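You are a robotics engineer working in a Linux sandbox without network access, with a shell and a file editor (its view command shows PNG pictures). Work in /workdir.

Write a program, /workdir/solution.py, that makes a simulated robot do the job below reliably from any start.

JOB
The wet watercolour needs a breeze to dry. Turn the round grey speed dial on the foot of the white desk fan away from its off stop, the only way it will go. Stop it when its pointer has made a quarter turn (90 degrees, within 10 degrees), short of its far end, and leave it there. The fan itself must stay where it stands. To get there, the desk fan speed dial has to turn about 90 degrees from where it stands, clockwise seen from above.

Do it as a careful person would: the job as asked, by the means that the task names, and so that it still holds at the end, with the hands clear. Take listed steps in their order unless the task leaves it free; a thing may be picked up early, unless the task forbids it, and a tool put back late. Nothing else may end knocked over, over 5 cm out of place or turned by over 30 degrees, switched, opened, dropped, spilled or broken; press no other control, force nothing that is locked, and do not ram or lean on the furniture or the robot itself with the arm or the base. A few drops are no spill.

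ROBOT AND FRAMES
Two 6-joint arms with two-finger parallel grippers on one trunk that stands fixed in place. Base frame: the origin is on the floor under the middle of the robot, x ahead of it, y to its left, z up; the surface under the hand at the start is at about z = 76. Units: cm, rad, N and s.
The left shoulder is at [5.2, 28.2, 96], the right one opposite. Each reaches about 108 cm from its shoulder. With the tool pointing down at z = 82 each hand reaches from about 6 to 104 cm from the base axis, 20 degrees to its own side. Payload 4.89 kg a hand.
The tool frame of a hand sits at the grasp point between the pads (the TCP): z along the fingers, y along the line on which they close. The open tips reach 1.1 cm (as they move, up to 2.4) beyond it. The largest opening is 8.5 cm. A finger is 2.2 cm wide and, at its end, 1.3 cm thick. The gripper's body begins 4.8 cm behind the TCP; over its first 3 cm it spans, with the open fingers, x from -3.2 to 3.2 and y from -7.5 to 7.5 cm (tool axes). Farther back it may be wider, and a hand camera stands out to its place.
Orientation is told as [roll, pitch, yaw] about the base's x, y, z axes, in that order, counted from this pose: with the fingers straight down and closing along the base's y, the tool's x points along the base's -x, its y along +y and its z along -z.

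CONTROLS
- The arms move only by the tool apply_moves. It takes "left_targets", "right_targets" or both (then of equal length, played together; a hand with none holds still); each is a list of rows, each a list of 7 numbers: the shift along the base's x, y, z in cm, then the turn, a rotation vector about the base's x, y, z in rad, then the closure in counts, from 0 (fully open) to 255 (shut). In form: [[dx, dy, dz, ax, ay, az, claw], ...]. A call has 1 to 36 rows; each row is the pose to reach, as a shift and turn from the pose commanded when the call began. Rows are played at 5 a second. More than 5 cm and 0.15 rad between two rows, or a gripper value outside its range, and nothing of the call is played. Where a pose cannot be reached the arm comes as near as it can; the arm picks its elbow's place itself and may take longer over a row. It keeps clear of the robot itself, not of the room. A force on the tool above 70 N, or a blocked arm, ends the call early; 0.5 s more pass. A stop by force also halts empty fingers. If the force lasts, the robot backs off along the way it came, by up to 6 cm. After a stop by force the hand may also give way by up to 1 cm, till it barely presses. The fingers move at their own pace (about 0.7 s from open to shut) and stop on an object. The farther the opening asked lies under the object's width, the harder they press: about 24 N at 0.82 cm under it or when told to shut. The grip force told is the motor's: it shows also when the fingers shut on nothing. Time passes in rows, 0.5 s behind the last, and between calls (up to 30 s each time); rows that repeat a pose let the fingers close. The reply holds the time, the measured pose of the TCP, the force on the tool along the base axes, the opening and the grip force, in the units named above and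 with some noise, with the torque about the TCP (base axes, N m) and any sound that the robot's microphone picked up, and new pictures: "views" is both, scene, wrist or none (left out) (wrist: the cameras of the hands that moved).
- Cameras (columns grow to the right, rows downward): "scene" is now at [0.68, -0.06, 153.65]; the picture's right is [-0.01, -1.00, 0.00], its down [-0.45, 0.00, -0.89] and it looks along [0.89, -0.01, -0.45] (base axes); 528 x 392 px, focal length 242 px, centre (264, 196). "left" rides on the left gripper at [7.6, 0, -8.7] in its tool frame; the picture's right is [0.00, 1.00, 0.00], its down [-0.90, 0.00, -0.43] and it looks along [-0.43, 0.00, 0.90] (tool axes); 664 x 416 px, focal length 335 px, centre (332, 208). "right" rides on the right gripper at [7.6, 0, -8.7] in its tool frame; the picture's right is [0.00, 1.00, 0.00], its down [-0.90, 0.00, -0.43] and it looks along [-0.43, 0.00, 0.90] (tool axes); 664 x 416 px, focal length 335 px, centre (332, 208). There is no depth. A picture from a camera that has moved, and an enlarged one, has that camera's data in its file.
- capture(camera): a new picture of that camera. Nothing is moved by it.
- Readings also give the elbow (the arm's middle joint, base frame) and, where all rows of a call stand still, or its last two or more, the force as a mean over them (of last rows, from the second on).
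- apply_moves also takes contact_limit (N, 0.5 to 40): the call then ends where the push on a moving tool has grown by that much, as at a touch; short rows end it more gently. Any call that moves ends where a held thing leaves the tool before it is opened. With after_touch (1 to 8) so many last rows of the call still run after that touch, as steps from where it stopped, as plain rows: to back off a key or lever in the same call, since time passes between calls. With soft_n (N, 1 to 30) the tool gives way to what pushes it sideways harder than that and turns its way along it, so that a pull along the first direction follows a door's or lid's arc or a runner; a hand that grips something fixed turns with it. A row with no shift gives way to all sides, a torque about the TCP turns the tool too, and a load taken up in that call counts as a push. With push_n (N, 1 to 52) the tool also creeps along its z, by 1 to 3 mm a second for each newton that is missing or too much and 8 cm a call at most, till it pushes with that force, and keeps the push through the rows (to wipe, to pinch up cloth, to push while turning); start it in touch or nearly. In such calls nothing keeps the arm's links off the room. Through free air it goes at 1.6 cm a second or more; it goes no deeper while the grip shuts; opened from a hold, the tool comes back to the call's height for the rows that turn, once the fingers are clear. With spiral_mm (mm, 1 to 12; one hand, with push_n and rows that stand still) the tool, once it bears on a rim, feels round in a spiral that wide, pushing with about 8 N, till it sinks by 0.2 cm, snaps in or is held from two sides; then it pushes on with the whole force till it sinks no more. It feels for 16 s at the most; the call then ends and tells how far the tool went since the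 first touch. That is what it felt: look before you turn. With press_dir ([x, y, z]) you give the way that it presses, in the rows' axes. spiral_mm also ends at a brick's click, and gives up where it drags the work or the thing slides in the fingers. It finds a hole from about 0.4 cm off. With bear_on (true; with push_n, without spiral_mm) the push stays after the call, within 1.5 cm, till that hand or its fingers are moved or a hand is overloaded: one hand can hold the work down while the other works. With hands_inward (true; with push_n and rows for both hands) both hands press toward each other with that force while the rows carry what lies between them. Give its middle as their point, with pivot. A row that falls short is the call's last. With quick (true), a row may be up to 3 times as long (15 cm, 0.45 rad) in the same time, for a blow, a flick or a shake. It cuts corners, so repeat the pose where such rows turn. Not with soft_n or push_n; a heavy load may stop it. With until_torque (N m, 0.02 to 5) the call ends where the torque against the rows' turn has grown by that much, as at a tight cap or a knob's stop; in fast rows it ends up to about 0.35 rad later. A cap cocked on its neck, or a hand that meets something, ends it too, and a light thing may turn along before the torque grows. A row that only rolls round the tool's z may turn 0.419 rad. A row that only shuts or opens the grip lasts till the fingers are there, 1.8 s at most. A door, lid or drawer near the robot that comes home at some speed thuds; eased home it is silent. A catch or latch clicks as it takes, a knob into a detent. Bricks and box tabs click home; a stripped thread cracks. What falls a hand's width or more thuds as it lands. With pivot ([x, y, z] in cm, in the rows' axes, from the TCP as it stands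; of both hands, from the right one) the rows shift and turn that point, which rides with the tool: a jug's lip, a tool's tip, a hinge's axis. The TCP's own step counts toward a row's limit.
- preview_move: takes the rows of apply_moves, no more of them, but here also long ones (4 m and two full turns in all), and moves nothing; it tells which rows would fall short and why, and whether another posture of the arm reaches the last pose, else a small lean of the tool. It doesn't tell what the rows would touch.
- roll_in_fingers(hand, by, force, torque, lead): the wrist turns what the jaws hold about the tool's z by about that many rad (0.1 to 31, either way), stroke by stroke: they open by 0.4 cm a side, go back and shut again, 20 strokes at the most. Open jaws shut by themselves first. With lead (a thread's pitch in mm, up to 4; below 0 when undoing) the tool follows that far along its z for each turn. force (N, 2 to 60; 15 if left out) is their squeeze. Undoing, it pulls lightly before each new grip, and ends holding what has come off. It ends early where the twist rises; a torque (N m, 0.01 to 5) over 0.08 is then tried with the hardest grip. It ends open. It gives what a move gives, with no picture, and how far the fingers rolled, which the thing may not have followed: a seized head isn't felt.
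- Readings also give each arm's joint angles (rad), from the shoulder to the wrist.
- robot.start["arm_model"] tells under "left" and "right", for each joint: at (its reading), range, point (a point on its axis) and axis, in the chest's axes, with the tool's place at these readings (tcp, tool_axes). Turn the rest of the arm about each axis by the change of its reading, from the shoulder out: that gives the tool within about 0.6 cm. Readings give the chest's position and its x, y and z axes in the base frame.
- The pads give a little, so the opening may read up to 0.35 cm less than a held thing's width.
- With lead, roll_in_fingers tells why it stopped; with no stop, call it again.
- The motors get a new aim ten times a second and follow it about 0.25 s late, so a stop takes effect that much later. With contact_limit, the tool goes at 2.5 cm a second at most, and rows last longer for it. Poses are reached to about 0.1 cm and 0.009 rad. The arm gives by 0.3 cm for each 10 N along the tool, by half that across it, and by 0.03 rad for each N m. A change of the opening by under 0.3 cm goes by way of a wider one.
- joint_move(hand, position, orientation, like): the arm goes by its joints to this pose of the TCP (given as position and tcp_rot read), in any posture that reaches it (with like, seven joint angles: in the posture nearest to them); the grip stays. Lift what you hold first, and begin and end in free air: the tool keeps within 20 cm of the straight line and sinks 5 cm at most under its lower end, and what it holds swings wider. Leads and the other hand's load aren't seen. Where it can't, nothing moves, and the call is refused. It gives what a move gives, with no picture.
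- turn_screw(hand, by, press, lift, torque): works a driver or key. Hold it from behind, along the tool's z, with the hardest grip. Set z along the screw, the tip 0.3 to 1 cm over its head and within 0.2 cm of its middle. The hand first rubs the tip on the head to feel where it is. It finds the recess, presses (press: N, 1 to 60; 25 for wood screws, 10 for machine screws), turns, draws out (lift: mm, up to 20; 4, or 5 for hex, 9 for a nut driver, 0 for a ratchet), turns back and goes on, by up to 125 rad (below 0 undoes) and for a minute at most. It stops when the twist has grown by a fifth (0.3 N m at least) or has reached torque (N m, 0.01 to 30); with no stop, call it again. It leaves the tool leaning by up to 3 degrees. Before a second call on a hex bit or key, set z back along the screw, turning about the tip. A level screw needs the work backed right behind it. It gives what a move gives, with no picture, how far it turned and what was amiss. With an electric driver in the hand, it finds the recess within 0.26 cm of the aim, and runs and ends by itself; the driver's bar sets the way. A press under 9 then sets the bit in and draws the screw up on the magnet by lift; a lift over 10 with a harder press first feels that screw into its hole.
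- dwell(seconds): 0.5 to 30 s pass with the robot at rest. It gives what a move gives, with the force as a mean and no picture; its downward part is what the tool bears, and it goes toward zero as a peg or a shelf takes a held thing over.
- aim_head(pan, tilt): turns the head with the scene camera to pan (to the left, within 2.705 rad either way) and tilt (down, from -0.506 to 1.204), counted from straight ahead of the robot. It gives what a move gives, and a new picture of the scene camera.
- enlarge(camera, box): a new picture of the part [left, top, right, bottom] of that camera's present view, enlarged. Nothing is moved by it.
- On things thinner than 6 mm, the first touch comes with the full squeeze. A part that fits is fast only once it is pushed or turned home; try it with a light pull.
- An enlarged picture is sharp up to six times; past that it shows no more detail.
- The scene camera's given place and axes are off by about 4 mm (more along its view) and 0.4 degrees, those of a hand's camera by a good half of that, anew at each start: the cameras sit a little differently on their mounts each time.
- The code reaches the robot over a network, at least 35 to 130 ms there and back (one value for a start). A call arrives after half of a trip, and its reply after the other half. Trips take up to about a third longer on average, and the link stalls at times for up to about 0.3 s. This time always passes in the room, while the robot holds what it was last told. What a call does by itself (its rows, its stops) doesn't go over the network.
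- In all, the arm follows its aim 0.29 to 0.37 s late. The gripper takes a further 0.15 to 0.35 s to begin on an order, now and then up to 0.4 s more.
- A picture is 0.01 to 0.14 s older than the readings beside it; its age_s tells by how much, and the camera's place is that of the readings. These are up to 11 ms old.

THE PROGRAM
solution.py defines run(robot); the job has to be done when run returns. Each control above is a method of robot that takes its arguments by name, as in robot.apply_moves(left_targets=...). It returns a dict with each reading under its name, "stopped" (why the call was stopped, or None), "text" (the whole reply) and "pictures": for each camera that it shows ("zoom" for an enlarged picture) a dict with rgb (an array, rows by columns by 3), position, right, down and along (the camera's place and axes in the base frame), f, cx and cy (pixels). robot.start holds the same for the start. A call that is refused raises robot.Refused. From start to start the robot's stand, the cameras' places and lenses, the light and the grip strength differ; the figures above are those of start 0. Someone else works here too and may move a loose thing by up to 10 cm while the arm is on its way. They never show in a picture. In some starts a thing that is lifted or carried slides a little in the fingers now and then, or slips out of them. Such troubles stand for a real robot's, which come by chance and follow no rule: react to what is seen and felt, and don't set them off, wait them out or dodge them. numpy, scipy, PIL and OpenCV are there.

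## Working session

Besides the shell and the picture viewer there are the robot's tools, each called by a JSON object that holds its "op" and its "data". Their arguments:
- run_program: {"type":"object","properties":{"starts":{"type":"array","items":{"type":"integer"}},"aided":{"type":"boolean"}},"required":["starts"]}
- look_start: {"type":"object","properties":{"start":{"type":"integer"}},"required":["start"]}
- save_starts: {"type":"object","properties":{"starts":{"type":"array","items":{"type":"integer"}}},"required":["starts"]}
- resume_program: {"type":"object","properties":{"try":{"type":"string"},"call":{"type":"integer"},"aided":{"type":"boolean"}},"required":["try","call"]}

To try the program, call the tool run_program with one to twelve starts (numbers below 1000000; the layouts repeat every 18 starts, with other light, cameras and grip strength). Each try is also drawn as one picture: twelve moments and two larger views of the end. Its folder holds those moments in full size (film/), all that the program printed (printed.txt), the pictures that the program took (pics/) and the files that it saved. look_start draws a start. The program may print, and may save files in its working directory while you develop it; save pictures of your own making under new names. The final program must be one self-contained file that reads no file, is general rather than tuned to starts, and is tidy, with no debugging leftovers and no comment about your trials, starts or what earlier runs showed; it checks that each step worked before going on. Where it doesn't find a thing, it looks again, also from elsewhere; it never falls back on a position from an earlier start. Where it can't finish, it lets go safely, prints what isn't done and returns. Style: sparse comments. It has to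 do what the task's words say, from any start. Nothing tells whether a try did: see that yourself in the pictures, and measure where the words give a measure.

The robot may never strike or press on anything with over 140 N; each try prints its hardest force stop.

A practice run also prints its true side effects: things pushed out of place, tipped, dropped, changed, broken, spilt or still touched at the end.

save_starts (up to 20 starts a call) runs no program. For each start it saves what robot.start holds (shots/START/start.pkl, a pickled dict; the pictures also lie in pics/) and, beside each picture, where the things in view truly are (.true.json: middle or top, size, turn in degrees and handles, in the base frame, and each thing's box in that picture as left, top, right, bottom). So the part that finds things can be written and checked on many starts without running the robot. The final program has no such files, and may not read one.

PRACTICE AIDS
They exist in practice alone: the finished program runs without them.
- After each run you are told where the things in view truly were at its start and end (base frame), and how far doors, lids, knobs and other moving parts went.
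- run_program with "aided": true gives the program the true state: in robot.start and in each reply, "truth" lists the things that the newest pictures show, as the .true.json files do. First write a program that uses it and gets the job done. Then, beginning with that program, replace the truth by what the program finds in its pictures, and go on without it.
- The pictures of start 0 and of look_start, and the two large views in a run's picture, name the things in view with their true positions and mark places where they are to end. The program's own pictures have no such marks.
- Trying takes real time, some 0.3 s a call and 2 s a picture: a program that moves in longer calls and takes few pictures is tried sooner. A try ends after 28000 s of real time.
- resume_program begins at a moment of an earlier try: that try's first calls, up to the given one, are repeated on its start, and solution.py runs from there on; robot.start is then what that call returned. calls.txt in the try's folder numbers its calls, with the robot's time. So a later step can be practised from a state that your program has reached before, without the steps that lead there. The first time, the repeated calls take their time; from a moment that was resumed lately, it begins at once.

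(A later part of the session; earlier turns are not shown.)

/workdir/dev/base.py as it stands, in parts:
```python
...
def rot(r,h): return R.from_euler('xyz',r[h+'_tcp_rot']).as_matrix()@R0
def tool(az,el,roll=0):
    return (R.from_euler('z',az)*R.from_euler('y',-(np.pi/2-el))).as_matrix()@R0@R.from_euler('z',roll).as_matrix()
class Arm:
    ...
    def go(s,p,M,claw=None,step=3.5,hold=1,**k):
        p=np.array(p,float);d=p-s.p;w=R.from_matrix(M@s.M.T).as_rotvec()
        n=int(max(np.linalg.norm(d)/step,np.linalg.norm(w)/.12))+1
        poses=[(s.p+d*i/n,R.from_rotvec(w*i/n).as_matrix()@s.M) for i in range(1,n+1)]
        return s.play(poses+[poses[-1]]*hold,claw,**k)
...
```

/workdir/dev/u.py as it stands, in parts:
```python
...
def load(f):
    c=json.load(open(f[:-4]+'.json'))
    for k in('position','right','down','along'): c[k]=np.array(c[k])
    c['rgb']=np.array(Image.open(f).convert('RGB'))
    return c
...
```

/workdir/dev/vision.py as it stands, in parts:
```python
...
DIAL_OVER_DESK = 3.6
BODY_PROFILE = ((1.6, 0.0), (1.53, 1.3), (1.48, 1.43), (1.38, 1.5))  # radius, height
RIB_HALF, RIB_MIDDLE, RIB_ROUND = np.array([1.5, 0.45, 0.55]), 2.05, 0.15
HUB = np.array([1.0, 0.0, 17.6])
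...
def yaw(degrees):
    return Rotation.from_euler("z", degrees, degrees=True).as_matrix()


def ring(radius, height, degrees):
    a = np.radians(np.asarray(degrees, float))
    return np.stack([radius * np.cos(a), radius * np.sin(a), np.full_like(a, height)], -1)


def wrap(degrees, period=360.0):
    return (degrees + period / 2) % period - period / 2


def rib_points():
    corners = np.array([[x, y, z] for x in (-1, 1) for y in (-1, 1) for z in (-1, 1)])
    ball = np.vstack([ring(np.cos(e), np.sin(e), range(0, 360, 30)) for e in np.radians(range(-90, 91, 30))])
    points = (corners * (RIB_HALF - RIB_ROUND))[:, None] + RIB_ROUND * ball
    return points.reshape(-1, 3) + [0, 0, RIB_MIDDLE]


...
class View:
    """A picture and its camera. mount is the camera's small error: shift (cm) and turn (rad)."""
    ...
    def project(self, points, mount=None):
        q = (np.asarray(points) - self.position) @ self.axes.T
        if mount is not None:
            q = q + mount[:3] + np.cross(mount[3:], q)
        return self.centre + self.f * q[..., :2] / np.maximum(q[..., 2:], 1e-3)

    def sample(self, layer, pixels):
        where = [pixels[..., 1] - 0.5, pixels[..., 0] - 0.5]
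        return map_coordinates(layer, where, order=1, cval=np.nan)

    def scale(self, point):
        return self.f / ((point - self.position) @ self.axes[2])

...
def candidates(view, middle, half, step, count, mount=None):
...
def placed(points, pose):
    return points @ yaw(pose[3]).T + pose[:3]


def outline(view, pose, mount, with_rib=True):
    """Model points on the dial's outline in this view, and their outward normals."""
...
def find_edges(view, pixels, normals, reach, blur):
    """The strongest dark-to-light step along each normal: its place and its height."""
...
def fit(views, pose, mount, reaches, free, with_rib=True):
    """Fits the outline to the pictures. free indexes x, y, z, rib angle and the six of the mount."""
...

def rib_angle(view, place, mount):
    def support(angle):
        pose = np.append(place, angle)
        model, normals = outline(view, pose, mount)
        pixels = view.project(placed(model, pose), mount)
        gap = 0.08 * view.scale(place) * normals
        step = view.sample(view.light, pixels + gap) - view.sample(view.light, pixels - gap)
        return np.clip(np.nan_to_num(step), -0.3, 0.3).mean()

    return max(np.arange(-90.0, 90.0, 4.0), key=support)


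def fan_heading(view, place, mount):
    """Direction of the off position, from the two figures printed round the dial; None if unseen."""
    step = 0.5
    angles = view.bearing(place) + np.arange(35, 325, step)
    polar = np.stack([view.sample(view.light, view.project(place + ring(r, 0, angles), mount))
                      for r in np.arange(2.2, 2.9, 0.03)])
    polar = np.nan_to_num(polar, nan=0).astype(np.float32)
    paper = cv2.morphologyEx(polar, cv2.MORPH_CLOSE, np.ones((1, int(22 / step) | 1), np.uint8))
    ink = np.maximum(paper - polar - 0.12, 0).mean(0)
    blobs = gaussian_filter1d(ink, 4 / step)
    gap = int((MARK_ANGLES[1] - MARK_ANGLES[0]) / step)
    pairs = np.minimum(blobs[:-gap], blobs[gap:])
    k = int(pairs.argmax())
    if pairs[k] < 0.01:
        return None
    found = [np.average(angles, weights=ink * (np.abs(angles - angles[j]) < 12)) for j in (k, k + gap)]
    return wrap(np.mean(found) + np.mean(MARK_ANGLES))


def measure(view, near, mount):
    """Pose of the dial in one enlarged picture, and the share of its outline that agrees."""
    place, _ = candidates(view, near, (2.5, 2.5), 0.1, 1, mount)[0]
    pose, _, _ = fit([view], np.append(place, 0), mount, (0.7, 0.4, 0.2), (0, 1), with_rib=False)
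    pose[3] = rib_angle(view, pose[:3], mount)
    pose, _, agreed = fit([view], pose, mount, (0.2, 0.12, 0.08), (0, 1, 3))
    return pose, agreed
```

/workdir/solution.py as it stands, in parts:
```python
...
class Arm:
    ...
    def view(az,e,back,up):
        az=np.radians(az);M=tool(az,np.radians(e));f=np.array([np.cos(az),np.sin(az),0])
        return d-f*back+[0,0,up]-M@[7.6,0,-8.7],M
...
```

View /workdir/dev/a.png

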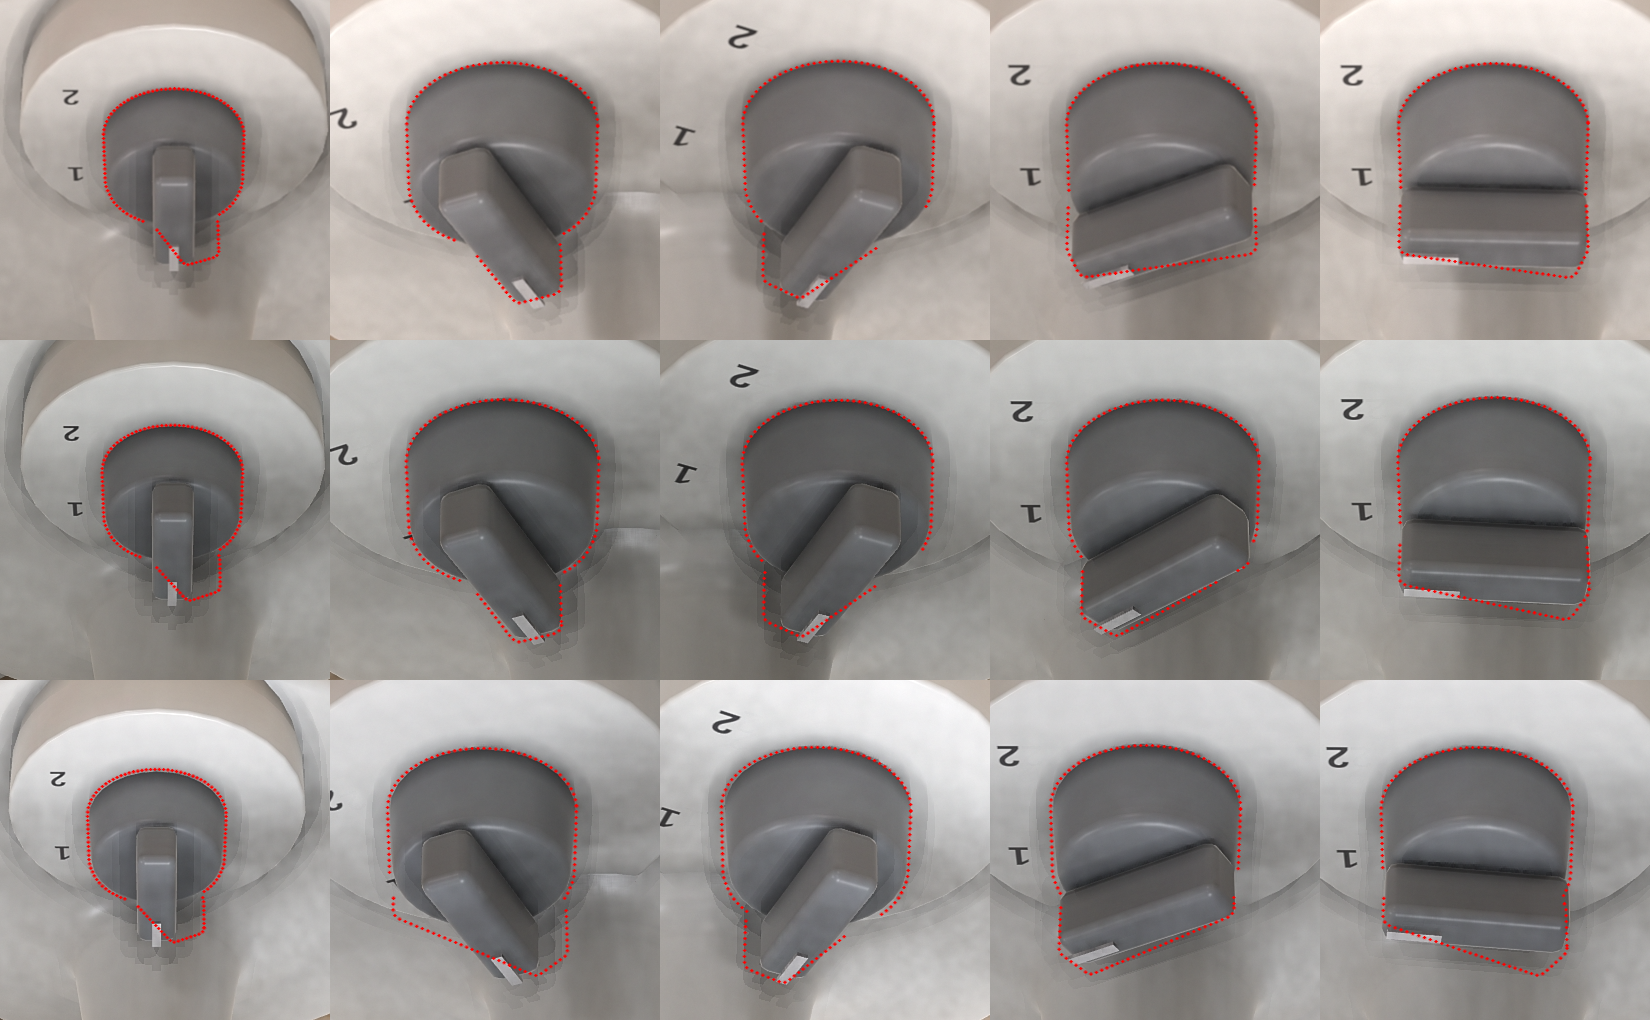

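```bash
cd /workdir; python3 - <<'E'
s=open('dev/vision.py').read()
a=s.index('def rib_angle');b=s.index('def fan_heading')
s=s[:a]+'''def rib_angle(view, place, mount):
    """Direction (modulo 180) in which the rib's long edges run straightest."""
    u, w, z = np.meshgrid(np.arange(-1.2, 1.21, 0.05), np.arange(-0.66, 0.67, 0.015), RIB_SPAN, indexing="ij")
    strip = np.stack([u, w, z], -1)

    def straightness(angle):
        light = view.sample(view.light, view.project(place + strip @ yaw(angle).T, mount))
        slope = np.nan_to_num(gaussian_filter1d(light, 1.0, axis=1, order=1, mode="nearest"))
        return (np.tanh(slope / 0.03).mean(0) ** 2).sum()

    best = max(np.arange(-90.0, 90.0, 1.5), key=straightness)
    return max(best + np.arange(-2, 2.01, 0.1), key=straightness)


'''+s[b:]
s=s.replace("HUB =","RIB_SPAN = (1.5, 2.5)\nHUB =",1)
open('dev/vision.py','w').write(s)
E
cat > dev/cal.py <<'E'
import sys,pickle,time;sys.path.insert(0,'dev')
import vision as V
from vision import *
np.set_printoptions(precision=3,suppress=True,linewidth=200)
Z=np.zeros(6)
data=[]
for s in range(1,13):
    log=pickle.load(open(f'runs/007_start{s}/log.pkl','rb'))
    data.append([(View(l['zoom']),np.append(l['truth']['pivot'],-l['truth']['now'])) for l in log[1:]])
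# angle test
for s,D in enumerate(data,1):
    o=[]
    for i in (0,1,2,3,6,10):
        v,p=D[i]
        place,_=candidates(v,p[:3]+[.5,.5,0],(2.5,2.5),.1,1,Z)[0]
        pose,_,_=fit([v],np.append(place,0),Z,(.7,.4,.2),(0,1),with_rib=False)
        o.append(wrap(rib_angle(v,pose[:3],Z)-p[3],180))
    print(s,np.array(o))
def setdims(r0,r1,h,L,W,top,rho):
    V.BODY=np.vstack([ring(r,z,range(0,360,6)) for r,z in ((r0,0),(r1,h-.2),(r1-.05,h-.06),(r1-.16,h))])
    V.RIB_HALF=np.array([L,W,(top-h)/2]);V.RIB_MIDDLE=(top+h)/2;V.RIB_ROUND=rho;V.RIB=V.rib_points()
# dims by signed misses, truth fixed, mount free
dims=np.array([1.57,1.5,1.5,1.47,.45,2.5])
mounts=[Z.copy() for D in data]
for it,reach in enumerate((.6,.3,.15,.1,.08,.08)):
    setdims(*dims,.12)
    A=[];b=[]
    for k,D in enumerate(data):
        m=mounts[k]
        for i in (0,1,2,3,4,5,6,7,8):
            v,p=D[i];mo,n=outline(v,p,m);sc=v.scale(p[:3])
            px=v.project(placed(mo,p),m);e,h=find_edges(v,px,n,reach*sc,max(1,.02*sc))
            r=((px-e)*n).sum(1)/sc
            J=np.zeros((len(r),6+6*12))
            for j in range(6):
                dm=m.copy();dm[j]+=1e-3;J[:,6+6*k+j]=((v.project(placed(mo,p),dm)-px)*n).sum(1)/sc/1e-3
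            body=mo[:,2]<=dims[2]+1e-6
            rad=mo*[1,1,0]/np.linalg.norm(mo[:,:2],axis=1)[:,None].clip(1e-6)
            t=np.clip(mo[:,2]/(dims[2]-.2),0,1)[:,None]
            up=np.array([0,0,1.])
            dirs=[rad*(1-t)*body[:,None],rad*t*body[:,None],up*t*body[:,None],mo*[1,0,0]/dims[3]*~body[:,None],mo*[0,1,0]/dims[4]*~body[:,None],up*((mo[:,2:]-dims[2])/(dims[5]-dims[2]))*~body[:,None]]
            for j,dd in enumerate(dirs): J[:,j]=((v.project(placed(mo+dd*1e-2,p),m)-px)*n).sum(1)/sc/1e-2
            w=np.clip(h/.15,0,1)/np.sqrt(1+(r/(reach/5))**2)/.05
            A.append(J*w[:,None]);b.append(-r*w)
    sp=np.concatenate([np.full(6,.5),np.tile([.2,.2,.3,.004,.004,.004],12)])
    cur=np.concatenate([np.zeros(6)]+mounts)
    x=np.linalg.lstsq(np.vstack(A+[np.diag(1/sp)]),np.concatenate(b+[-cur/sp]),rcond=None)[0]
    if it>1: dims+=x[:6]
    mounts=[m+x[6+6*k:12+6*k] for k,m in enumerate(mounts)]
    print(it,dims,np.sqrt(np.mean(np.concatenate(b)**2))*.05)
print(np.array(mounts))
pickle.dump(mounts,open('dev/mounts.pkl','wb'))
E
python3 dev/cal.py
```

```text
1 [ 0.2  0.4  0.  24.6  0.   0.2]
2 [-0.1  0.3 -0.3 21.9 -0.4 -0.5]
3 [-0.3 -0.4  0.  -0.9  0.1  0.4]
4 [-0.2  0.1 -0.2  0.5 -0.1 -0.1]
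5 [-0.1  0.3 -0.3 -0.4 -0.3 -0.2]
6 [-0.5 -0.1 -0.5 -0.4  0.  -0.2]
7 [-0.2 -0.1  0.  -3.4  0.1  0. ]
8 [-0.4 -0.2 -0.7 -0.3 -0.2 -0.5]
9 [ 0.1  0.3 -0.1 -2.2  0.1  0.2]
10 [ 0.1  0.2  0.2 -0.5  0.3  0.4]
11 [-0.2  0.2 -0.4  0.3 -0.2  0. ]
12 [-0.2  0.2 -0.2 -0.4 -0.1  0.2]
0 [1.57 1.5  1.5  1.47 0.45 2.5 ] 0.08300397181273465
1 [1.57 1.5  1.5  1.47 0.45 2.5 ] 0.035911951280300704
2 [1.583 1.498 1.483 1.474 0.43  2.522] 0.01908584993992542
3 [1.588 1.498 1.474 1.478 0.422 2.531] 0.013165695348976662
4 [1.59  1.498 1.468 1.48  0.418 2.535] 0.010800132828309536
5 [1.591 1.498 1.464 1.481 0.415 2.538] 0.010656960671346844
[[ 0.077  0.173 -0.356  0.007  0.003 -0.005]
 [-0.12   0.054 -0.01   0.005  0.001  0.004]
 [-0.046  0.242 -0.356 -0.004 -0.001  0.002]
 [-0.022  0.086  0.095  0.001 -0.     0.001]
 [ 0.188  0.125 -0.067  0.009 -0.001 -0.005]
 [ 0.042 -0.201 -0.191  0.004 -0.005  0.004]
 [ 0.031  0.383 -0.236  0.001  0.    -0.002]
 [-0.018 -0.064  0.464  0.002 -0.005 -0.002]
 [ 0.089  0.357 -0.254  0.001  0.001 -0.003]
 [ 0.124  0.213 -0.022 -0.004  0.003  0.003]
 [ 0.079  0.114 -0.226  0.004 -0.001  0.002]
 [-0.235 -0.004  0.041  0.004 -0.002 -0.   ]]
```

```bash
cd /workdir; python3 - <<'E'
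s=open('dev/vision.py').read()
s=s.replace("((1.6, 0.0), (1.53, 1.3), (1.48, 1.43), (1.38, 1.5))","((1.59, 0.0), (1.5, 1.26), (1.45, 1.4), (1.34, 1.46))")
s=s.replace("np.array([1.5, 0.45, 0.55]), 2.05, 0.15","np.array([1.48, 0.42, 0.54]), 2.0, 0.12")
s=s.replace("""    pose, _, agreed = fit([view], pose, mount, (0.2, 0.12, 0.08), (0, 1, 3))
""","""    pose, _, agreed = fit([view], pose, mount, (0.12, 0.08), (0, 1))
""")
open('dev/vision.py','w').write(s)
E
cat > dev/t2.py <<'E'
import sys,pickle,time;sys.path.insert(0,'dev')
from vision import *
np.set_printoptions(precision=2,suppress=True,linewidth=220)
Z=np.zeros(6)
FREE=(0,1,2,4,5,6,7,8,9)
E={}
for s in range(1,13):
    log=pickle.load(open(f'runs/007_start{s}/log.pkl','rb'))
    vs=[View(l['zoom']) for l in log]
    d=np.array(log[1]['truth']['pivot'])
    pose,ag=measure(vs[3],d+[.5,.5,0],Z)
    o=[]
    for idx in ((1,2,3),(1,2,3,4),(1,2,3,4,5),(1,3,4,5)):
        t=time.time()
        p,m,a=fit([vs[i] for i in idx],pose,Z,(.6,.4,.2,.1,.08),FREE)
        E.setdefault(idx,[]).append(p[:3]-d)
        o.append('%s %.2f'%(p[:3]-d,a))
    hs=[]
    for i in (1,3,7,11):
        q,a=measure(vs[i],p[:3],m);h=fan_heading(vs[i],q[:3],m)
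        hs.append('%.1f/%.1f/%.2f'%(h,wrap(h-q[3]-log[i]['truth']['now'],180),a))
    print(s,' '.join(o),' '.join(hs))
for k,v in E.items(): print(k,np.mean(v,0),np.std(v,0))
E
python3 dev/t2.py
```

```text
1 [-0.13 -0.07  0.16] 0.93 [-0.12 -0.07  0.16] 0.90 [-0.12 -0.07  0.12] 0.92 [-0.21 -0.05  0.1 ] 0.90 -0.1/0.0/0.93 0.0/0.3/0.88 0.1/0.2/0.92 0.0/-0.1/0.89
2 [-0.01 -0.05  0.14] 0.95 [-0.01 -0.05  0.  ] 0.91 [-0.01 -0.05 -0.04] 0.90 [-0.07  0.03 -0.04] 0.89 -0.2/-0.1/0.97 -0.2/-0.0/0.88 -0.2/-0.0/0.93 -0.2/0.2/0.89
3 [0.15 0.05 0.27] 0.95 [0.14 0.04 0.13] 0.91 [0.14 0.04 0.12] 0.90 [0.19 0.07 0.13] 0.88 -0.2/-0.1/0.98 -0.1/-0.1/0.91 0.1/-0.0/0.94 0.5/0.2/0.90
4 [0.06 0.17 0.04] 0.95 [0.06 0.17 0.02] 0.91 [0.06 0.17 0.04] 0.90 [0.03 0.15 0.02] 0.89 -0.3/-0.2/0.97 -0.1/0.1/0.90 -0.2/-0.2/0.97 -0.2/-0.1/0.91
5 [-0.12 -0.08  0.21] 0.92 [-0.12 -0.09  0.1 ] 0.89 [-0.12 -0.09  0.08] 0.91 [-0.22  0.04  0.05] 0.88 -0.5/-0.3/0.91 -0.4/-0.1/0.88 -0.3/0.0/0.93 -0.2/0.2/0.91
6 [-0.18 -0.07 -0.06] 0.94 [-0.16 -0.07 -0.15] 0.93 [-0.17 -0.07 -0.12] 0.93 [-0.34 -0.   -0.22] 0.92 -0.4/0.1/0.97 -0.3/0.2/0.89 -0.1/-0.2/0.93 0.1/0.2/0.90
7 [-0.02  0.05  0.21] 0.95 [-0.02  0.05  0.17] 0.93 [-0.01  0.05  0.15] 0.92 [ 0.02 -0.02  0.15] 0.89 -0.1/-0.0/0.98 -0.0/0.1/0.91 0.2/0.0/0.92 0.4/0.3/0.87
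8 [-0.1 -0.  -0.1] 0.93 [-0.11 -0.01 -0.11] 0.91 [-0.11 -0.01 -0.07] 0.92 [-0.14  0.03 -0.08] 0.91 -0.5/-0.3/0.94 -0.4/0.0/0.89 -0.3/-0.2/0.93 -0.3/0.2/0.92
9 [ 0.05 -0.16  0.3 ] 0.94 [ 0.05 -0.16  0.24] 0.91 [ 0.05 -0.15  0.23] 0.89 [ 0.09 -0.19  0.26] 0.87 0.1/0.1/0.97 0.1/0.3/0.88 0.2/0.1/0.93 0.3/0.1/0.91
10 [0.09 0.07 0.19] 0.93 [0.08 0.06 0.09] 0.90 [0.08 0.06 0.08] 0.89 [0.12 0.12 0.12] 0.87 0.1/-0.0/0.94 0.3/0.3/0.88 0.3/0.1/0.90 0.7/0.2/0.90
11 [0.01 0.18 0.15] 0.95 [ 0.02  0.17 -0.02] 0.91 [ 0.02  0.17 -0.04] 0.91 [-0.04  0.23 -0.05] 0.89 -0.2/-0.2/0.97 -0.1/0.1/0.91 -0.0/-0.1/0.96 0.1/0.1/0.92
12 [ 0.03 -0.15  0.12] 0.94 [ 0.02 -0.15 -0.  ] 0.90 [ 0.02 -0.15  0.  ] 0.90 [-0.01 -0.06  0.  ] 0.88 -0.3/-0.2/0.97 -0.1/0.0/0.92 -0.0/0.1/0.94 0.3/0.3/0.90
(1, 2, 3) [-0.01 -0.    0.14] [0.09 0.11 0.12]
(1, 2, 3, 4) [-0.01 -0.01  0.05] [0.09 0.11 0.11]
(1, 2, 3, 4, 5) [-0.01 -0.01  0.05] [0.09 0.11 0.1 ]
(1, 3, 4, 5) [-0.05  0.03  0.04] [0.15 0.1  0.12]
```

```bash
cd /workdir; cp dev/base.py solution.py; cat >> solution.py <<'E'
import builtins
out=[]
def print(*a): out.append(' '.join(map(str,a)))
def run(robot):
    log=[]
    def dial(r):
        T=[t for t in r['truth'] if 'dial' in t['name']]
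        return T[0] if T else None
    def snap(cam,tag,mag):
        robot.dwell(seconds=0.7)
        r=robot.capture(camera=cam)
        p=r['pictures'][cam]
        t=dial(r)
        v=d+[0,0,0.8]-p['position'];u=p['cx']+p['f']*v@p['right']/(v@p['along']);w=p['cy']+p['f']*v@p['down']/(v@p['along'])
        H,W=p['rgb'].shape[:2];a,b=W/mag/2,H/mag/2
        u=np.clip(u,a,W-a);w=np.clip(w,b,H-b)
        z=robot.enlarge(camera=cam,box=[int(u-a),int(w-b),int(u+a),int(w+b)])['pictures']['zoom']
        log.append(dict(tag=tag,full=p,zoom=z,truth=t,M=L.M,p=L.p))
    L=Arm(robot,'left')
    r=robot.aim_head(pan=0,tilt=0.65)
    d=np.array(dial(r)['pivot'])
    el=np.radians(35)
    def pose(az,back=0):
        az=np.radians(az)
        M=tool(az,el);f=np.array([np.cos(az),np.sin(az),0])
        return d+f*(-0.75)+[0,0,2.62]-M[:,2]*back,M
    def view(az,e,back,up,roll=0):
        az=np.radians(az);M=tool(az,np.radians(e));f=np.array([np.cos(az),np.sin(az),0])
        cam=d-f*back+[0,0,up];ax=(d-cam)/np.linalg.norm(d-cam)
        M=R.from_rotvec(ax*np.radians(roll)).as_matrix()@M
        return cam-M@[7.6,0,-8.7],M
    def exact(p,M,**k):
        L.p=np.array(last['left_position']);L.M=rot(last,'left')
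        return L.go(p,M,**k)
    L.go(*view(0,65,29,25),claw=115);snap('left','far',5)
    L.go(*view(-20,58,24,19,45));snap('left','n1',5)
    L.go(*view(20,58,24,19,-45));snap('left','n2',5)
    L.go(*view(0,55,22,18));snap('left','n0',5)
    last=L.go(*pose(28,7));snap('left','pre',4)
    last=exact(*pose(28),step=1,contact_limit=3,tag='in')
    last=exact(*pose(28),tag='fix1');last=exact(*pose(28),tag='fix2')
    snap('left','in',2.5)
    pickle.dump(log,open('log.pkl','wb'))
    if PROBE:
      for az in (28,-28):
        last=exact(*pose(az,7));last=exact(*pose(az),step=1)
        p,M=pose(az);f=np.array([np.cos(np.radians(az)),np.sin(np.radians(az)),0])
        for n,v in (('down',[0,0,-1.2]),('up',[0,0,3]),('fwd',f*1.6)):
            last=exact(p+v,M,step=.1,contact_limit=2.5,tag='probe')
            builtins.print(az,n,np.array(last['left_position'])-p,last['stopped'],dial(robot.capture(camera='left'))['centre'])
            last=exact(p,M,step=1)
        last=exact(*pose(az,7))
    else: exact(*pose(28,8))
    open('out.txt','w').write('\n'.join(out))
PROBE=True
E
```

```text
(no output)
```

{"op": "run_program", "data": {"starts": [12], "aided": true}}

```text
start 12: the program ran to its end; ended at 76 s after 51 calls; force stops 0; side effects: none; picture: runs/008_start12/film.png
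truly, at the start (base frame, cm): desk fan speed dial middle [91.8, 0.0, 80.7], turned to 0.0 degrees (shut 0.0, open 120.0); blue brush pen middle [68.0, -22.1, 76.6], turned -94.0 degrees; green brush pen middle [68.6, -19.3, 76.6], turned -91.0 degrees; black brush pen middle [68.6, -25.1, 76.6], turned -94.0 degrees; yellow brush pen middle [68.0, -16.1, 76.6], turned -92.0 degrees; blue pen cap middle [73.1, -22.2, 76.7], turned -94.0 degrees; eraser middle [77.5, 11.0, 76.6], turned -20.0 degrees; green pen cap middle [73.7, -19.2, 76.7], turned -91.0 degrees; yellow pen cap middle [73.1, -16.1, 76.7], turned -92.0 degrees; black pen cap middle [73.7, -25.3, 76.7], turned -94.0 degrees; watercolour block middle [66.5, -1.5, 76.5], turned -93.0 degrees; desk fan vanes middle [93.3, 0.0, 97.2], turned to 0.0 degrees (shut 0.0, open 180.0); stained paper towel middle [71.3, -40.2, 76.4]; red brush pen middle [61.1, -46.3, 76.5], turned -156.0 degrees; set square middle [86.2, -39.3, 78.5], turned -87.0 degrees; graphite pencil middle [76.2, -2.0, 76.4], turned -178.0 degrees
truly, at the end (base frame, cm): desk fan speed dial middle [91.8, 0.0, 80.7], turned to 0.0 degrees (shut 0.0, open 120.0); desk fan middle [98.4, 0.0, 91.9], turned -90.0 degrees; desk fan vanes middle [93.3, 0.0, 97.2], turned to 0.0 degrees (shut 0.0, open 180.0); graphite pencil middle [76.2, -2.0, 76.4], turned -178.0 degrees; eraser middle [77.5, 11.0, 76.6], turned -20.0 degrees; watercolour block middle [66.5, -1.5, 76.5], turned -93.0 degrees; yellow pen cap middle [73.1, -16.1, 76.7], turned -92.0 degrees; green pen cap middle [73.7, -19.2, 76.7], turned -91.0 degrees; desk fan cord middle [107.6, -11.5, 77.5]; yellow brush pen middle [68.0, -16.1, 76.6], turned -92.0 degrees; blue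 pen cap middle [73.1, -22.2, 76.7], turned -94.0 degrees; green brush pen middle [68.6, -19.3, 76.6], turned -91.0 degrees; desk fan plug middle [110.7, -17.0, 86.0], turned -90.0 degrees; black pen cap middle [73.7, -25.3, 76.7], turned -94.0 degrees; blue brush pen middle [68.0, -22.1, 76.6], turned -94.0 degrees; supply box lid middle [88.4, -30.5, 78.1], turned to -0.0 degrees (shut 0.0, open 125.0)
truly, parts that move: desk fan speed dial turns from 0 (shut) to 120 (open) degrees: 0 at the start, 0 to 0 on the way, 0 at the end; desk fan vanes turns from 0 (shut) to 180 (open) degrees: 0 at the start, 0 to 0 on the way, 0 at the end; supply box lid turns from 0 (shut) to 125 (open) degrees: -0 at the start, -0 to -0 on the way, -0 at the end
28 down [ 0.04 -0.01 -0.54] stopped in row 11 (left hand): the force on the tool changed by as much as was asked; the commanded pose now lies on the row's line, as far along as the tool got [91.8, 0.0, 80.7]
28 up [0.09 0.02 2.28] stopped in row 28 (left hand): the force on the tool changed by as much as was asked; the commanded pose now lies on the row's line, as far along as the tool got [91.8, 0.0, 80.7]
28 fwd [ 0.58  0.31 -0.01] stopped in row 11 (left hand): the force on the tool changed by as much as was asked; the commanded pose now lies on the row's line, as far along as the tool got [91.8, 0.0, 80.7]
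-28 down [-0.01  0.16 -0.53] stopped in row 9 (left hand): the force on the tool changed by as much as was asked; the commanded pose now lies on the row's line, as far along as the tool got [91.8, 0.0, 80.7]
-28 up [-0.01 -0.04  2.32] stopped in row 27 (left hand): the force on the tool changed by as much as was asked; the commanded pose now lies on the row's line, as far along as the tool got [91.8, 0.0, 80.7]
-28 fwd [ 0.64 -0.35  0.  ] stopped in row 9 (left hand): the force on the tool changed by as much as was asked; the commanded pose now lies on the row's line, as far along as the tool got [91.8, 0.0, 80.7]
```

```bash
cd /workdir; cut -c1-130 runs/008_start12/out.txt | head -12; sed -i 's/PROBE=True/PROBE=False/' solution.py
```

```text
 4.1 err [0.05 0.18 0.16] [-0.    0.19  0.17] F [0.3, 0.0, -0.4] T [-0.01, 0.0, -0.01] w 4.65 0.0 None [] [('dial', [91.8, 0.0, 80
 8.5 err [0.   0.03 0.05] [ 0.16 -0.2   0.05] F [0.5, 0.5, 0.5] T [0.03, 0.01, -0.02] w 4.65 0.1 None [] [('dial', [91.8, 0.0, 80.
 14.7 err [-0.08  0.01 -0.05] [-0.1   0.2   0.19] F [-0.7, -1.0, 0.3] T [0.0, 0.0, 0.01] w 4.65 0.1 None [] [('dial', [91.8, 0.0, 
 19.0 err [-0.06 -0.14  0.02] [ 0.09 -0.18 -0.16] F [0.2, -0.3, 0.5] T [-0.02, 0.02, -0.03] w 4.65 0.0 None [] [('dial', [91.8, 0.
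 22.5 err [-0.17  0.01  0.22] [-0.06 -0.03 -0.02] F [0.4, 0.0, 0.3] T [0.0, 0.03, 0.0] w 4.65 0.0 None [] [('dial', [91.8, 0.0, 80
in 28.0 err [ 0.17  0.09 -0.42] [-0.06 -0.03  0.1 ] F [-0.8, 0.3, -0.9] T [0.03, 0.0, 0.0] w 4.65 0.0 None [] [('dial', [91.8, 0.0
fix1 29.2 err [-0.05 -0.04  0.09] [-0.03 -0.08  0.1 ] F [0.0, -0.5, 1.1] T [-0.03, -0.01, 0.0] w 4.65 0.1 None [] [('dial', [91.8,
fix2 30.4 err [ 0.07 -0.02 -0.02] [-0.03 -0.08  0.1 ] F [0.5, 0.5, 0.6] T [0.02, -0.02, 0.01] w 4.65 0.0 None [] [('dial', [91.8, 
 33.6 err [0.04 0.07 0.  ] [0.04 0.34 0.01] F [0.2, 0.1, -0.1] T [-0.02, 0.01, 0.01] w 4.65 0.1 None [] [('dial', [91.8, 0.0, 80.7
 36.0 err [-0.15 -0.1   0.07] [-0.   -0.14 -0.42] F [-0.2, 0.0, 1.1] T [0.01, 0.0, -0.02] w 4.65 0.0 None [] [('dial', [91.8, 0.0,
probe 38.9 err [ 0.04 -0.01  0.66] [ 0.06 -0.1   0.07] F [-0.1, -0.7, 1.1] T [0.04, 0.0, 0.01] w 4.65 0.5 stopped in row 11 (left 
 40.2 err [-0.06  0.   -0.08] [-0.   -0.14 -0.02] F [0.8, 0.5, 0.3] T [-0.01, -0.01, 0.02] w 4.65 0.0 None [] [('dial', [91.8, 0.0
```

{"op": "run_program", "data": {"starts": [4,6,9,10,11], "aided": true}}

```text
start 4: the program ran to its end; ended at 32 s after 28 calls; force stops 0; side effects: none; picture: runs/009_start4/film.png
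truly, at the start (base frame, cm): desk fan speed dial middle [91.8, 5.0, 80.7], turned to 0.0 degrees (shut 0.0, open 120.0); blue brush pen middle [68.0, -17.1, 76.6], turned -94.0 degrees; green brush pen middle [68.6, -14.3, 76.6], turned -91.0 degrees; black brush pen middle [68.6, -20.1, 76.6], turned -94.0 degrees; yellow brush pen middle [68.0, -11.1, 76.6], turned -92.0 degrees; blue pen cap middle [73.1, -17.2, 76.7], turned -94.0 degrees; green pen cap middle [73.7, -14.2, 76.7], turned -91.0 degrees; black pen cap middle [73.7, -20.3, 76.7], turned -94.0 degrees; yellow pen cap middle [73.1, -11.1, 76.7], turned -92.0 degrees; watercolour block middle [66.5, 3.5, 76.5], turned -93.0 degrees; red brush pen middle [61.1, -41.3, 76.5], turned -156.0 degrees; eraser middle [77.5, 16.0, 76.6], turned -20.0 degrees; stained paper towel middle [71.3, -35.2, 76.4]
truly, at the end (base frame, cm): desk fan speed dial middle [91.8, 5.0, 80.7], turned to 0.0 degrees (shut 0.0, open 120.0); desk fan middle [98.4, 5.0, 91.9], turned -90.0 degrees; desk fan vanes middle [93.3, 5.0, 97.2], turned to 0.0 degrees (shut 0.0, open 180.0); graphite pencil middle [76.2, 3.0, 76.4], turned -178.0 degrees; yellow pen cap middle [73.1, -11.1, 76.7], turned -92.0 degrees; watercolour block middle [66.5, 3.5, 76.5], turned -93.0 degrees; green pen cap middle [73.7, -14.2, 76.7], turned -91.0 degrees; yellow brush pen middle [68.0, -11.1, 76.6], turned -92.0 degrees; blue pen cap middle [73.1, -17.2, 76.7], turned -94.0 degrees; desk fan cord middle [107.6, -6.5, 77.5]; green brush pen middle [68.6, -14.3, 76.6], turned -91.0 degrees; black pen cap middle [73.7, -20.3, 76.7], turned -94.0 degrees; blue brush pen middle [68.0, -17.1, 76.6], turned -94.0 degrees; desk fan plug middle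 [110.7, -12.0, 86.0], turned -90.0 degrees; supply box lid middle [88.4, -25.5, 78.1], turned to -0.0 degrees (shut 0.0, open 125.0); supply box middle [88.4, -25.5, 76.8], turned -90.0 degrees
truly, parts that move: desk fan speed dial turns from 0 (shut) to 120 (open) degrees: 0 at the start, 0 to 0 on the way, 0 at the end; desk fan vanes turns from 0 (shut) to 180 (open) degrees: 0 at the start, 0 to 0 on the way, 0 at the end; supply box lid turns from 0 (shut) to 125 (open) degrees: -0 at the start, -0 to -0 on the way, -0 at the end

start 6: the program ran to its end; ended at 31 s after 28 calls; force stops 0; side effects: none; picture: runs/009_start6/film.png
truly, at the start (base frame, cm): desk fan speed dial middle [86.8, 0.0, 80.7], turned to 0.0 degrees (shut 0.0, open 120.0); black brush pen middle [63.6, -25.1, 76.6], turned -94.0 degrees; blue brush pen middle [63.0, -22.1, 76.6], turned -94.0 degrees; green brush pen middle [63.6, -19.3, 76.6], turned -91.0 degrees; yellow brush pen middle [63.0, -16.1, 76.6], turned -92.0 degrees; blue pen cap middle [68.1, -22.2, 76.7], turned -94.0 degrees; black pen cap middle [68.7, -25.3, 76.7], turned -94.0 degrees; red brush pen middle [56.1, -46.3, 76.5], turned -156.0 degrees; green pen cap middle [68.7, -19.2, 76.7], turned -91.0 degrees; yellow pen cap middle [68.1, -16.1, 76.7], turned -92.0 degrees; stained paper towel middle [66.3, -40.2, 76.4]; eraser middle [72.5, 11.0, 76.6], turned -20.0 degrees; brown brush pen middle [56.1, -51.6, 76.5], turned -153.0 degrees; watercolour block middle [61.5, -1.5, 76.5], turned -93.0 degrees; desk fan vanes middle [88.3, 0.0, 97.2], turned to 0.0 degrees (shut 0.0, open 180.0); set square middle [81.2, -39.3, 78.5], turned -87.0 degrees
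truly, at the end (base frame, cm): desk fan speed dial middle [86.8, 0.0, 80.7], turned to 0.0 degrees (shut 0.0, open 120.0); desk fan middle [93.4, 0.0, 91.9], turned -90.0 degrees; desk fan vanes middle [88.3, 0.0, 97.2], turned to 0.0 degrees (shut 0.0, open 180.0); graphite pencil middle [71.2, -2.0, 76.4], turned -178.0 degrees; yellow pen cap middle [68.1, -16.1, 76.7], turned -92.0 degrees; watercolour block middle [61.5, -1.5, 76.5], turned -93.0 degrees; green pen cap middle [68.7, -19.2, 76.7], turned -91.0 degrees; yellow brush pen middle [63.0, -16.1, 76.6], turned -92.0 degrees; blue pen cap middle [68.1, -22.2, 76.7], turned -94.0 degrees; desk fan cord middle [102.6, -11.5, 77.5]; green brush pen middle [63.6, -19.3, 76.6], turned -91.0 degrees; black pen cap middle [68.7, -25.3, 76.7], turned -94.0 degrees; blue brush pen middle [63.0, -22.1, 76.6], turned -94.0 degrees; desk fan plug middle [105.7, -17.0, 86.0], turned -90.0 degrees; supply box lid middle [83.4, -30.5, 78.1], turned to -0.0 degrees (shut 0.0, open 125.0); supply box middle [83.4, -30.5, 76.8], turned -90.0 degrees
truly, parts that move: desk fan speed dial turns from 0 (shut) to 120 (open) degrees: 0 at the start, 0 to 0 on the way, 0 at the end; desk fan vanes turns from 0 (shut) to 180 (open) degrees: 0 at the start, 0 to 0 on the way, 0 at the end; supply box lid turns from 0 (shut) to 125 (open) degrees: -0 at the start, -0 to -0 on the way, -0 at the end

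start 9: the program ran to its end; ended at 34 s after 28 calls; force stops 0; side effects: none; picture: runs/009_start9/film.png
truly, at the start (base frame, cm): desk fan speed dial middle [91.8, 5.0, 80.7], turned to 0.0 degrees (shut 0.0, open 120.0); blue brush pen middle [68.0, -17.1, 76.6], turned -94.0 degrees; yellow brush pen middle [68.0, -11.1, 76.6], turned -92.0 degrees; green brush pen middle [68.6, -14.3, 76.6], turned -91.0 degrees; black brush pen middle [68.6, -20.1, 76.6], turned -94.0 degrees; blue pen cap middle [73.1, -17.2, 76.7], turned -94.0 degrees; yellow pen cap middle [73.1, -11.1, 76.7], turned -92.0 degrees; green pen cap middle [73.7, -14.2, 76.7], turned -91.0 degrees; black pen cap middle [73.7, -20.3, 76.7], turned -94.0 degrees; watercolour block middle [66.5, 3.5, 76.5], turned -93.0 degrees; red brush pen middle [61.1, -41.3, 76.5], turned -156.0 degrees; stained paper towel middle [71.3, -35.2, 76.4]; graphite pencil middle [76.2, 3.0, 76.4], turned -178.0 degrees; eraser middle [77.5, 16.0, 76.6], turned -20.0 degrees; brown brush pen middle [61.1, -46.6, 76.5], turned -153.0 degrees; set square middle [86.2, -34.3, 78.5], turned -87.0 degrees
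truly, at the end (base frame, cm): desk fan speed dial middle [91.8, 5.0, 80.7], turned to 0.0 degrees (shut 0.0, open 120.0); desk fan middle [98.4, 5.0, 91.9], turned -90.0 degrees; desk fan vanes middle [93.3, 5.0, 97.2], turned to 0.0 degrees (shut 0.0, open 180.0); graphite pencil middle [76.2, 3.0, 76.4], turned -178.0 degrees; yellow pen cap middle [73.1, -11.1, 76.7], turned -92.0 degrees; watercolour block middle [66.5, 3.5, 76.5], turned -93.0 degrees; green pen cap middle [73.7, -14.2, 76.7], turned -91.0 degrees; yellow brush pen middle [68.0, -11.1, 76.6], turned -92.0 degrees; blue pen cap middle [73.1, -17.2, 76.7], turned -94.0 degrees; desk fan cord middle [107.6, -6.5, 77.5]; green brush pen middle [68.6, -14.3, 76.6], turned -91.0 degrees; black pen cap middle [73.7, -20.3, 76.7], turned -94.0 degrees; blue brush pen middle [68.0, -17.1, 76.6], turned -94.0 degrees; desk fan plug middle [110.7, -12.0, 86.0], turned -90.0 degrees; supply box lid middle [88.4, -25.5, 78.1], turned to -0.0 degrees (shut 0.0, open 125.0); supply box middle [88.4, -25.5, 76.8], turned -90.0 degrees
truly, parts that move: desk fan speed dial turns from 0 (shut) to 120 (open) degrees: 0 at the start, 0 to 0 on the way, 0 at the end; desk fan vanes turns from 0 (shut) to 180 (open) degrees: 0 at the start, 0 to 0 on the way, 0 at the end; supply box lid turns from 0 (shut) to 125 (open) degrees: -0 at the start, -0 to -0 on the way, -0 at the end

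start 10: the program ran to its end; ended at 34 s after 28 calls; force stops 0; side effects: none; picture: runs/009_start10/film.png
truly, at the start (base frame, cm): desk fan speed dial middle [91.8, 0.0, 80.7], turned to 0.0 degrees (shut 0.0, open 120.0); blue brush pen middle [68.0, -22.1, 76.6], turned -94.0 degrees; black brush pen middle [68.6, -25.1, 76.6], turned -94.0 degrees; green brush pen middle [68.6, -19.3, 76.6], turned -91.0 degrees; yellow brush pen middle [68.0, -16.1, 76.6], turned -92.0 degrees; red brush pen middle [61.1, -46.3, 76.5], turned -156.0 degrees; blue pen cap middle [73.1, -22.2, 76.7], turned -94.0 degrees; black pen cap middle [73.7, -25.3, 76.7], turned -94.0 degrees; eraser middle [77.5, 11.0, 76.6], turned -20.0 degrees; green pen cap middle [73.7, -19.2, 76.7], turned -91.0 degrees; yellow pen cap middle [73.1, -16.1, 76.7], turned -92.0 degrees; stained paper towel middle [71.3, -40.2, 76.4]; brown brush pen middle [61.1, -51.6, 76.5], turned -153.0 degrees; watercolour block middle [66.5, -1.5, 76.5], turned -93.0 degrees; desk fan vanes middle [93.3, 0.0, 97.2], turned to 0.0 degrees (shut 0.0, open 180.0)
truly, at the end (base frame, cm): desk fan speed dial middle [91.8, 0.0, 80.7], turned to 0.0 degrees (shut 0.0, open 120.0); desk fan middle [98.4, 0.0, 91.9], turned -90.0 degrees; desk fan vanes middle [93.3, 0.0, 97.2], turned to 0.0 degrees (shut 0.0, open 180.0); graphite pencil middle [76.2, -2.0, 76.4], turned -178.0 degrees; eraser middle [77.5, 11.0, 76.6], turned -20.0 degrees; yellow pen cap middle [73.1, -16.1, 76.7], turned -92.0 degrees; watercolour block middle [66.5, -1.5, 76.5], turned -93.0 degrees; green pen cap middle [73.7, -19.2, 76.7], turned -91.0 degrees; yellow brush pen middle [68.0, -16.1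, 76.6], turned -92.0 degrees; blue pen cap middle [73.1, -22.2, 76.7], turned -94.0 degrees; desk fan cord middle [107.6, -11.5, 77.5]; green brush pen middle [68.6, -19.3, 76.6], turned -91.0 degrees; black pen cap middle [73.7, -25.3, 76.7], turned -94.0 degrees; blue brush pen middle [68.0, -22.1, 76.6], turned -94.0 degrees; desk fan plug middle [110.7, -17.0, 86.0], turned -90.0 degrees; supply box lid middle [88.4, -30.5, 78.1], turned to -0.0 degrees (shut 0.0, open 125.0)
truly, parts that move: desk fan speed dial turns from 0 (shut) to 120 (open) degrees: 0 at the start, 0 to 0 on the way, 0 at the end; desk fan vanes turns from 0 (shut) to 180 (open) degrees: 0 at the start, 0 to 0 on the way, 0 at the end; supply box lid turns from 0 (shut) to 125 (open) degrees: -0 at the start, -0 to -0 on the way, -0 at the end

start 11: the program ran to its end; ended at 33 s after 28 calls; force stops 0; side effects: none; picture: runs/009_start11/film.png
truly, at the start (base frame, cm): desk fan speed dial middle [91.8, 5.0, 80.7], turned to 0.0 degrees (shut 0.0, open 120.0); blue brush pen middle [68.0, -17.1, 76.6], turned -94.0 degrees; black brush pen middle [68.6, -20.1, 76.6], turned -94.0 degrees; green brush pen middle [68.6, -14.3, 76.6], turned -91.0 degrees; yellow brush pen middle [68.0, -11.1, 76.6], turned -92.0 degrees; watercolour block middle [66.5, 3.5, 76.5], turned -93.0 degrees; blue pen cap middle [73.1, -17.2, 76.7], turned -94.0 degrees; eraser middle [77.5, 16.0, 76.6], turned -20.0 degrees; black pen cap middle [73.7, -20.3, 76.7], turned -94.0 degrees; green pen cap middle [73.7, -14.2, 76.7], turned -91.0 degrees; yellow pen cap middle [73.1, -11.1, 76.7], turned -92.0 degrees; red brush pen middle [61.1, -41.3, 76.5], turned -156.0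 degrees; stained paper towel middle [71.3, -35.2, 76.4]; graphite pencil middle [76.2, 3.0, 76.4], turned -178.0 degrees
truly, at the end (base frame, cm): desk fan speed dial middle [91.8, 5.0, 80.7], turned to 0.0 degrees (shut 0.0, open 120.0); desk fan middle [98.4, 5.0, 91.9], turned -90.0 degrees; desk fan vanes middle [93.3, 5.0, 97.2], turned to 0.0 degrees (shut 0.0, open 180.0); graphite pencil middle [76.2, 3.0, 76.4], turned -178.0 degrees; yellow pen cap middle [73.1, -11.1, 76.7], turned -92.0 degrees; watercolour block middle [66.5, 3.5, 76.5], turned -93.0 degrees; green pen cap middle [73.7, -14.2, 76.7], turned -91.0 degrees; yellow brush pen middle [68.0, -11.1, 76.6], turned -92.0 degrees; blue pen cap middle [73.1, -17.2, 76.7], turned -94.0 degrees; desk fan cord middle [107.6, -6.5, 77.5]; green brush pen middle [68.6, -14.3, 76.6], turned -91.0 degrees; black pen cap middle [73.7, -20.3, 76.7], turned -94.0 degrees; desk fan plug middle [110.7, -12.0, 86.0], turned -90.0 degrees; blue brush pen middle [68.0, -17.1, 76.6], turned -94.0 degrees; supply box lid middle [88.4, -25.5, 78.1], turned to -0.0 degrees (shut 0.0, open 125.0); supply box middle [88.4, -25.5, 76.8], turned -90.0 degrees
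truly, parts that move: desk fan speed dial turns from 0 (shut) to 120 (open) degrees: 0 at the start, 0 to 0 on the way, 0 at the end; desk fan vanes turns from 0 (shut) to 180 (open) degrees: 0 at the start, 0 to 0 on the way, 0 at the end; supply box lid turns from 0 (shut) to 125 (open) degrees: -0 at the start, -0 to -0 on the way, -0 at the end
```

```bash
cd /workdir; cat > dev/t3.py <<'E'
import sys,pickle,time,glob;sys.path.insert(0,'dev')
from vision import *
np.set_printoptions(precision=2,suppress=True,linewidth=220)
Z=np.zeros(6)
FREE=(0,1,2,4,5,6,7,8,9)
E={}
for f in sorted(glob.glob('runs/00[89]_start*/log.pkl')):
    log=pickle.load(open(f,'rb'))
    vs=[View(l['zoom']) for l in log]
    d=np.array(log[1]['truth']['pivot'])
    pose,ag=measure(vs[3],d+[.5,.5,0],Z)
    o=[]
    for idx in ((0,1,2),(0,1,2,3),(0,1,2,3,4),(0,1,2,3,4,5)):
        p,m,a=fit([vs[i] for i in idx],pose,Z,(.6,.4,.2,.1,.08),FREE)
        E.setdefault(idx,[]).append(p[:3]-d)
        o.append('%s %.2f'%(p[:3]-d,a))
    print(f[5:16],' '.join(o),m[:3])
for k,v in E.items(): print(k,np.mean(v,0),np.std(v,0))
E
python3 dev/t3.py; grep -hE "^(in|fix)" runs/009_*/out.txt | cut -c1-60
```

```text
008_start12 [ 0.02 -0.16  0.14] 0.93 [ 0.   -0.16  0.16] 0.94 [ 0.03 -0.16  0.13] 0.93 [ 0.03 -0.16  0.13] 0.93 [-0.08 -0.11  0.09]
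009_start10 [0.12 0.09 0.14] 0.92 [0.11 0.09 0.14] 0.93 [0.09 0.09 0.17] 0.92 [0.1  0.09 0.15] 0.91 [ 0.09  0.08 -0.05]
009_start11 [-0.06  0.08  0.19] 0.93 [-0.11  0.09  0.25] 0.94 [-0.06  0.08  0.19] 0.92 [-0.06  0.09  0.19] 0.91 [-0.06 -0.07 -0.12]
009_start4/ [0.15 0.13 0.04] 0.94 [0.07 0.14 0.12] 0.96 [0.03 0.14 0.18] 0.93 [0.04 0.14 0.17] 0.92 [-0.13 -0.13  0.04]
009_start6/ [-0.01 -0.05 -0.02] 0.95 [-0.03 -0.05  0.01] 0.96 [-0.06 -0.04  0.05] 0.93 [-0.08 -0.04  0.07] 0.94 [ 0.05 -0.31 -0.09]
009_start9/ [-0.06 -0.12  0.3 ] 0.94 [-0.03 -0.13  0.26] 0.94 [-0.01 -0.13  0.24] 0.91 [ 0.   -0.13  0.23] 0.89 [ 0.21  0.2  -0.17]
(0, 1, 2) [ 0.03 -0.    0.13] [0.08 0.11 0.1 ]
(0, 1, 2, 3) [ 0.   -0.    0.16] [0.07 0.12 0.09]
(0, 1, 2, 3, 4) [ 0.   -0.    0.16] [0.05 0.12 0.06]
(0, 1, 2, 3, 4, 5) [ 0.   -0.    0.16] [0.06 0.12 0.05]
in 28.1 err [-0.2   0.04  0.12] [ 0.14 -0.26  0.02] F [-0.6,
fix1 29.3 err [-0.01 -0.07 -0.11] [-0.14  0.05  0.05] F [0.1
fix2 30.5 err [ 0.1  -0.08  0.  ] [-0.14  0.05  0.05] F [-0.
in 27.4 err [-0.01 -0.12 -0.13] [-0.11  0.07 -0.08] F [0.5, 
fix1 28.6 err [-0.02 -0.04 -0.04] [ 0.37 -0.   -0.14] F [-0.
fix2 29.7 err [-0.01  0.06  0.05] [-0.11  0.07  0.5 ] F [-0.
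in 27.2 err [ 0.13  0.08 -0.08] [-0.23 -0.26  0.06] F [-0.1,
fix1 28.3 err [-0.08 -0.05 -0.02] [ 0.04  0.14 -0.13] F [0.7
fix2 29.5 err [ 0.02 -0.06  0.  ] [ 0.06  0.16 -0.02] F [-0.
in 26.2 err [-0.04 -0.14  0.04] [-0.09 -0.05  0.05] F [1.1, 
fix1 27.2 err [ 0.06 -0.06  0.01] [ 0.37 -0.    0.09] F [-0.
fix2 28.3 err [-0.04  0.08 -0.03] [-0.09 -0.05 -0.35] F [-0.
in 28.1 err [0.1  0.03 0.  ] [-0.   -0.14 -0.08] F [-0.5, -0
fix1 29.2 err [-0.01  0.03 -0.01] [-0.01  0.38 -0.03] F [-0.
fix2 30.5 err [-0.02  0.02 -0.01] [-0.   -0.14 -0.08] F [-0.
```

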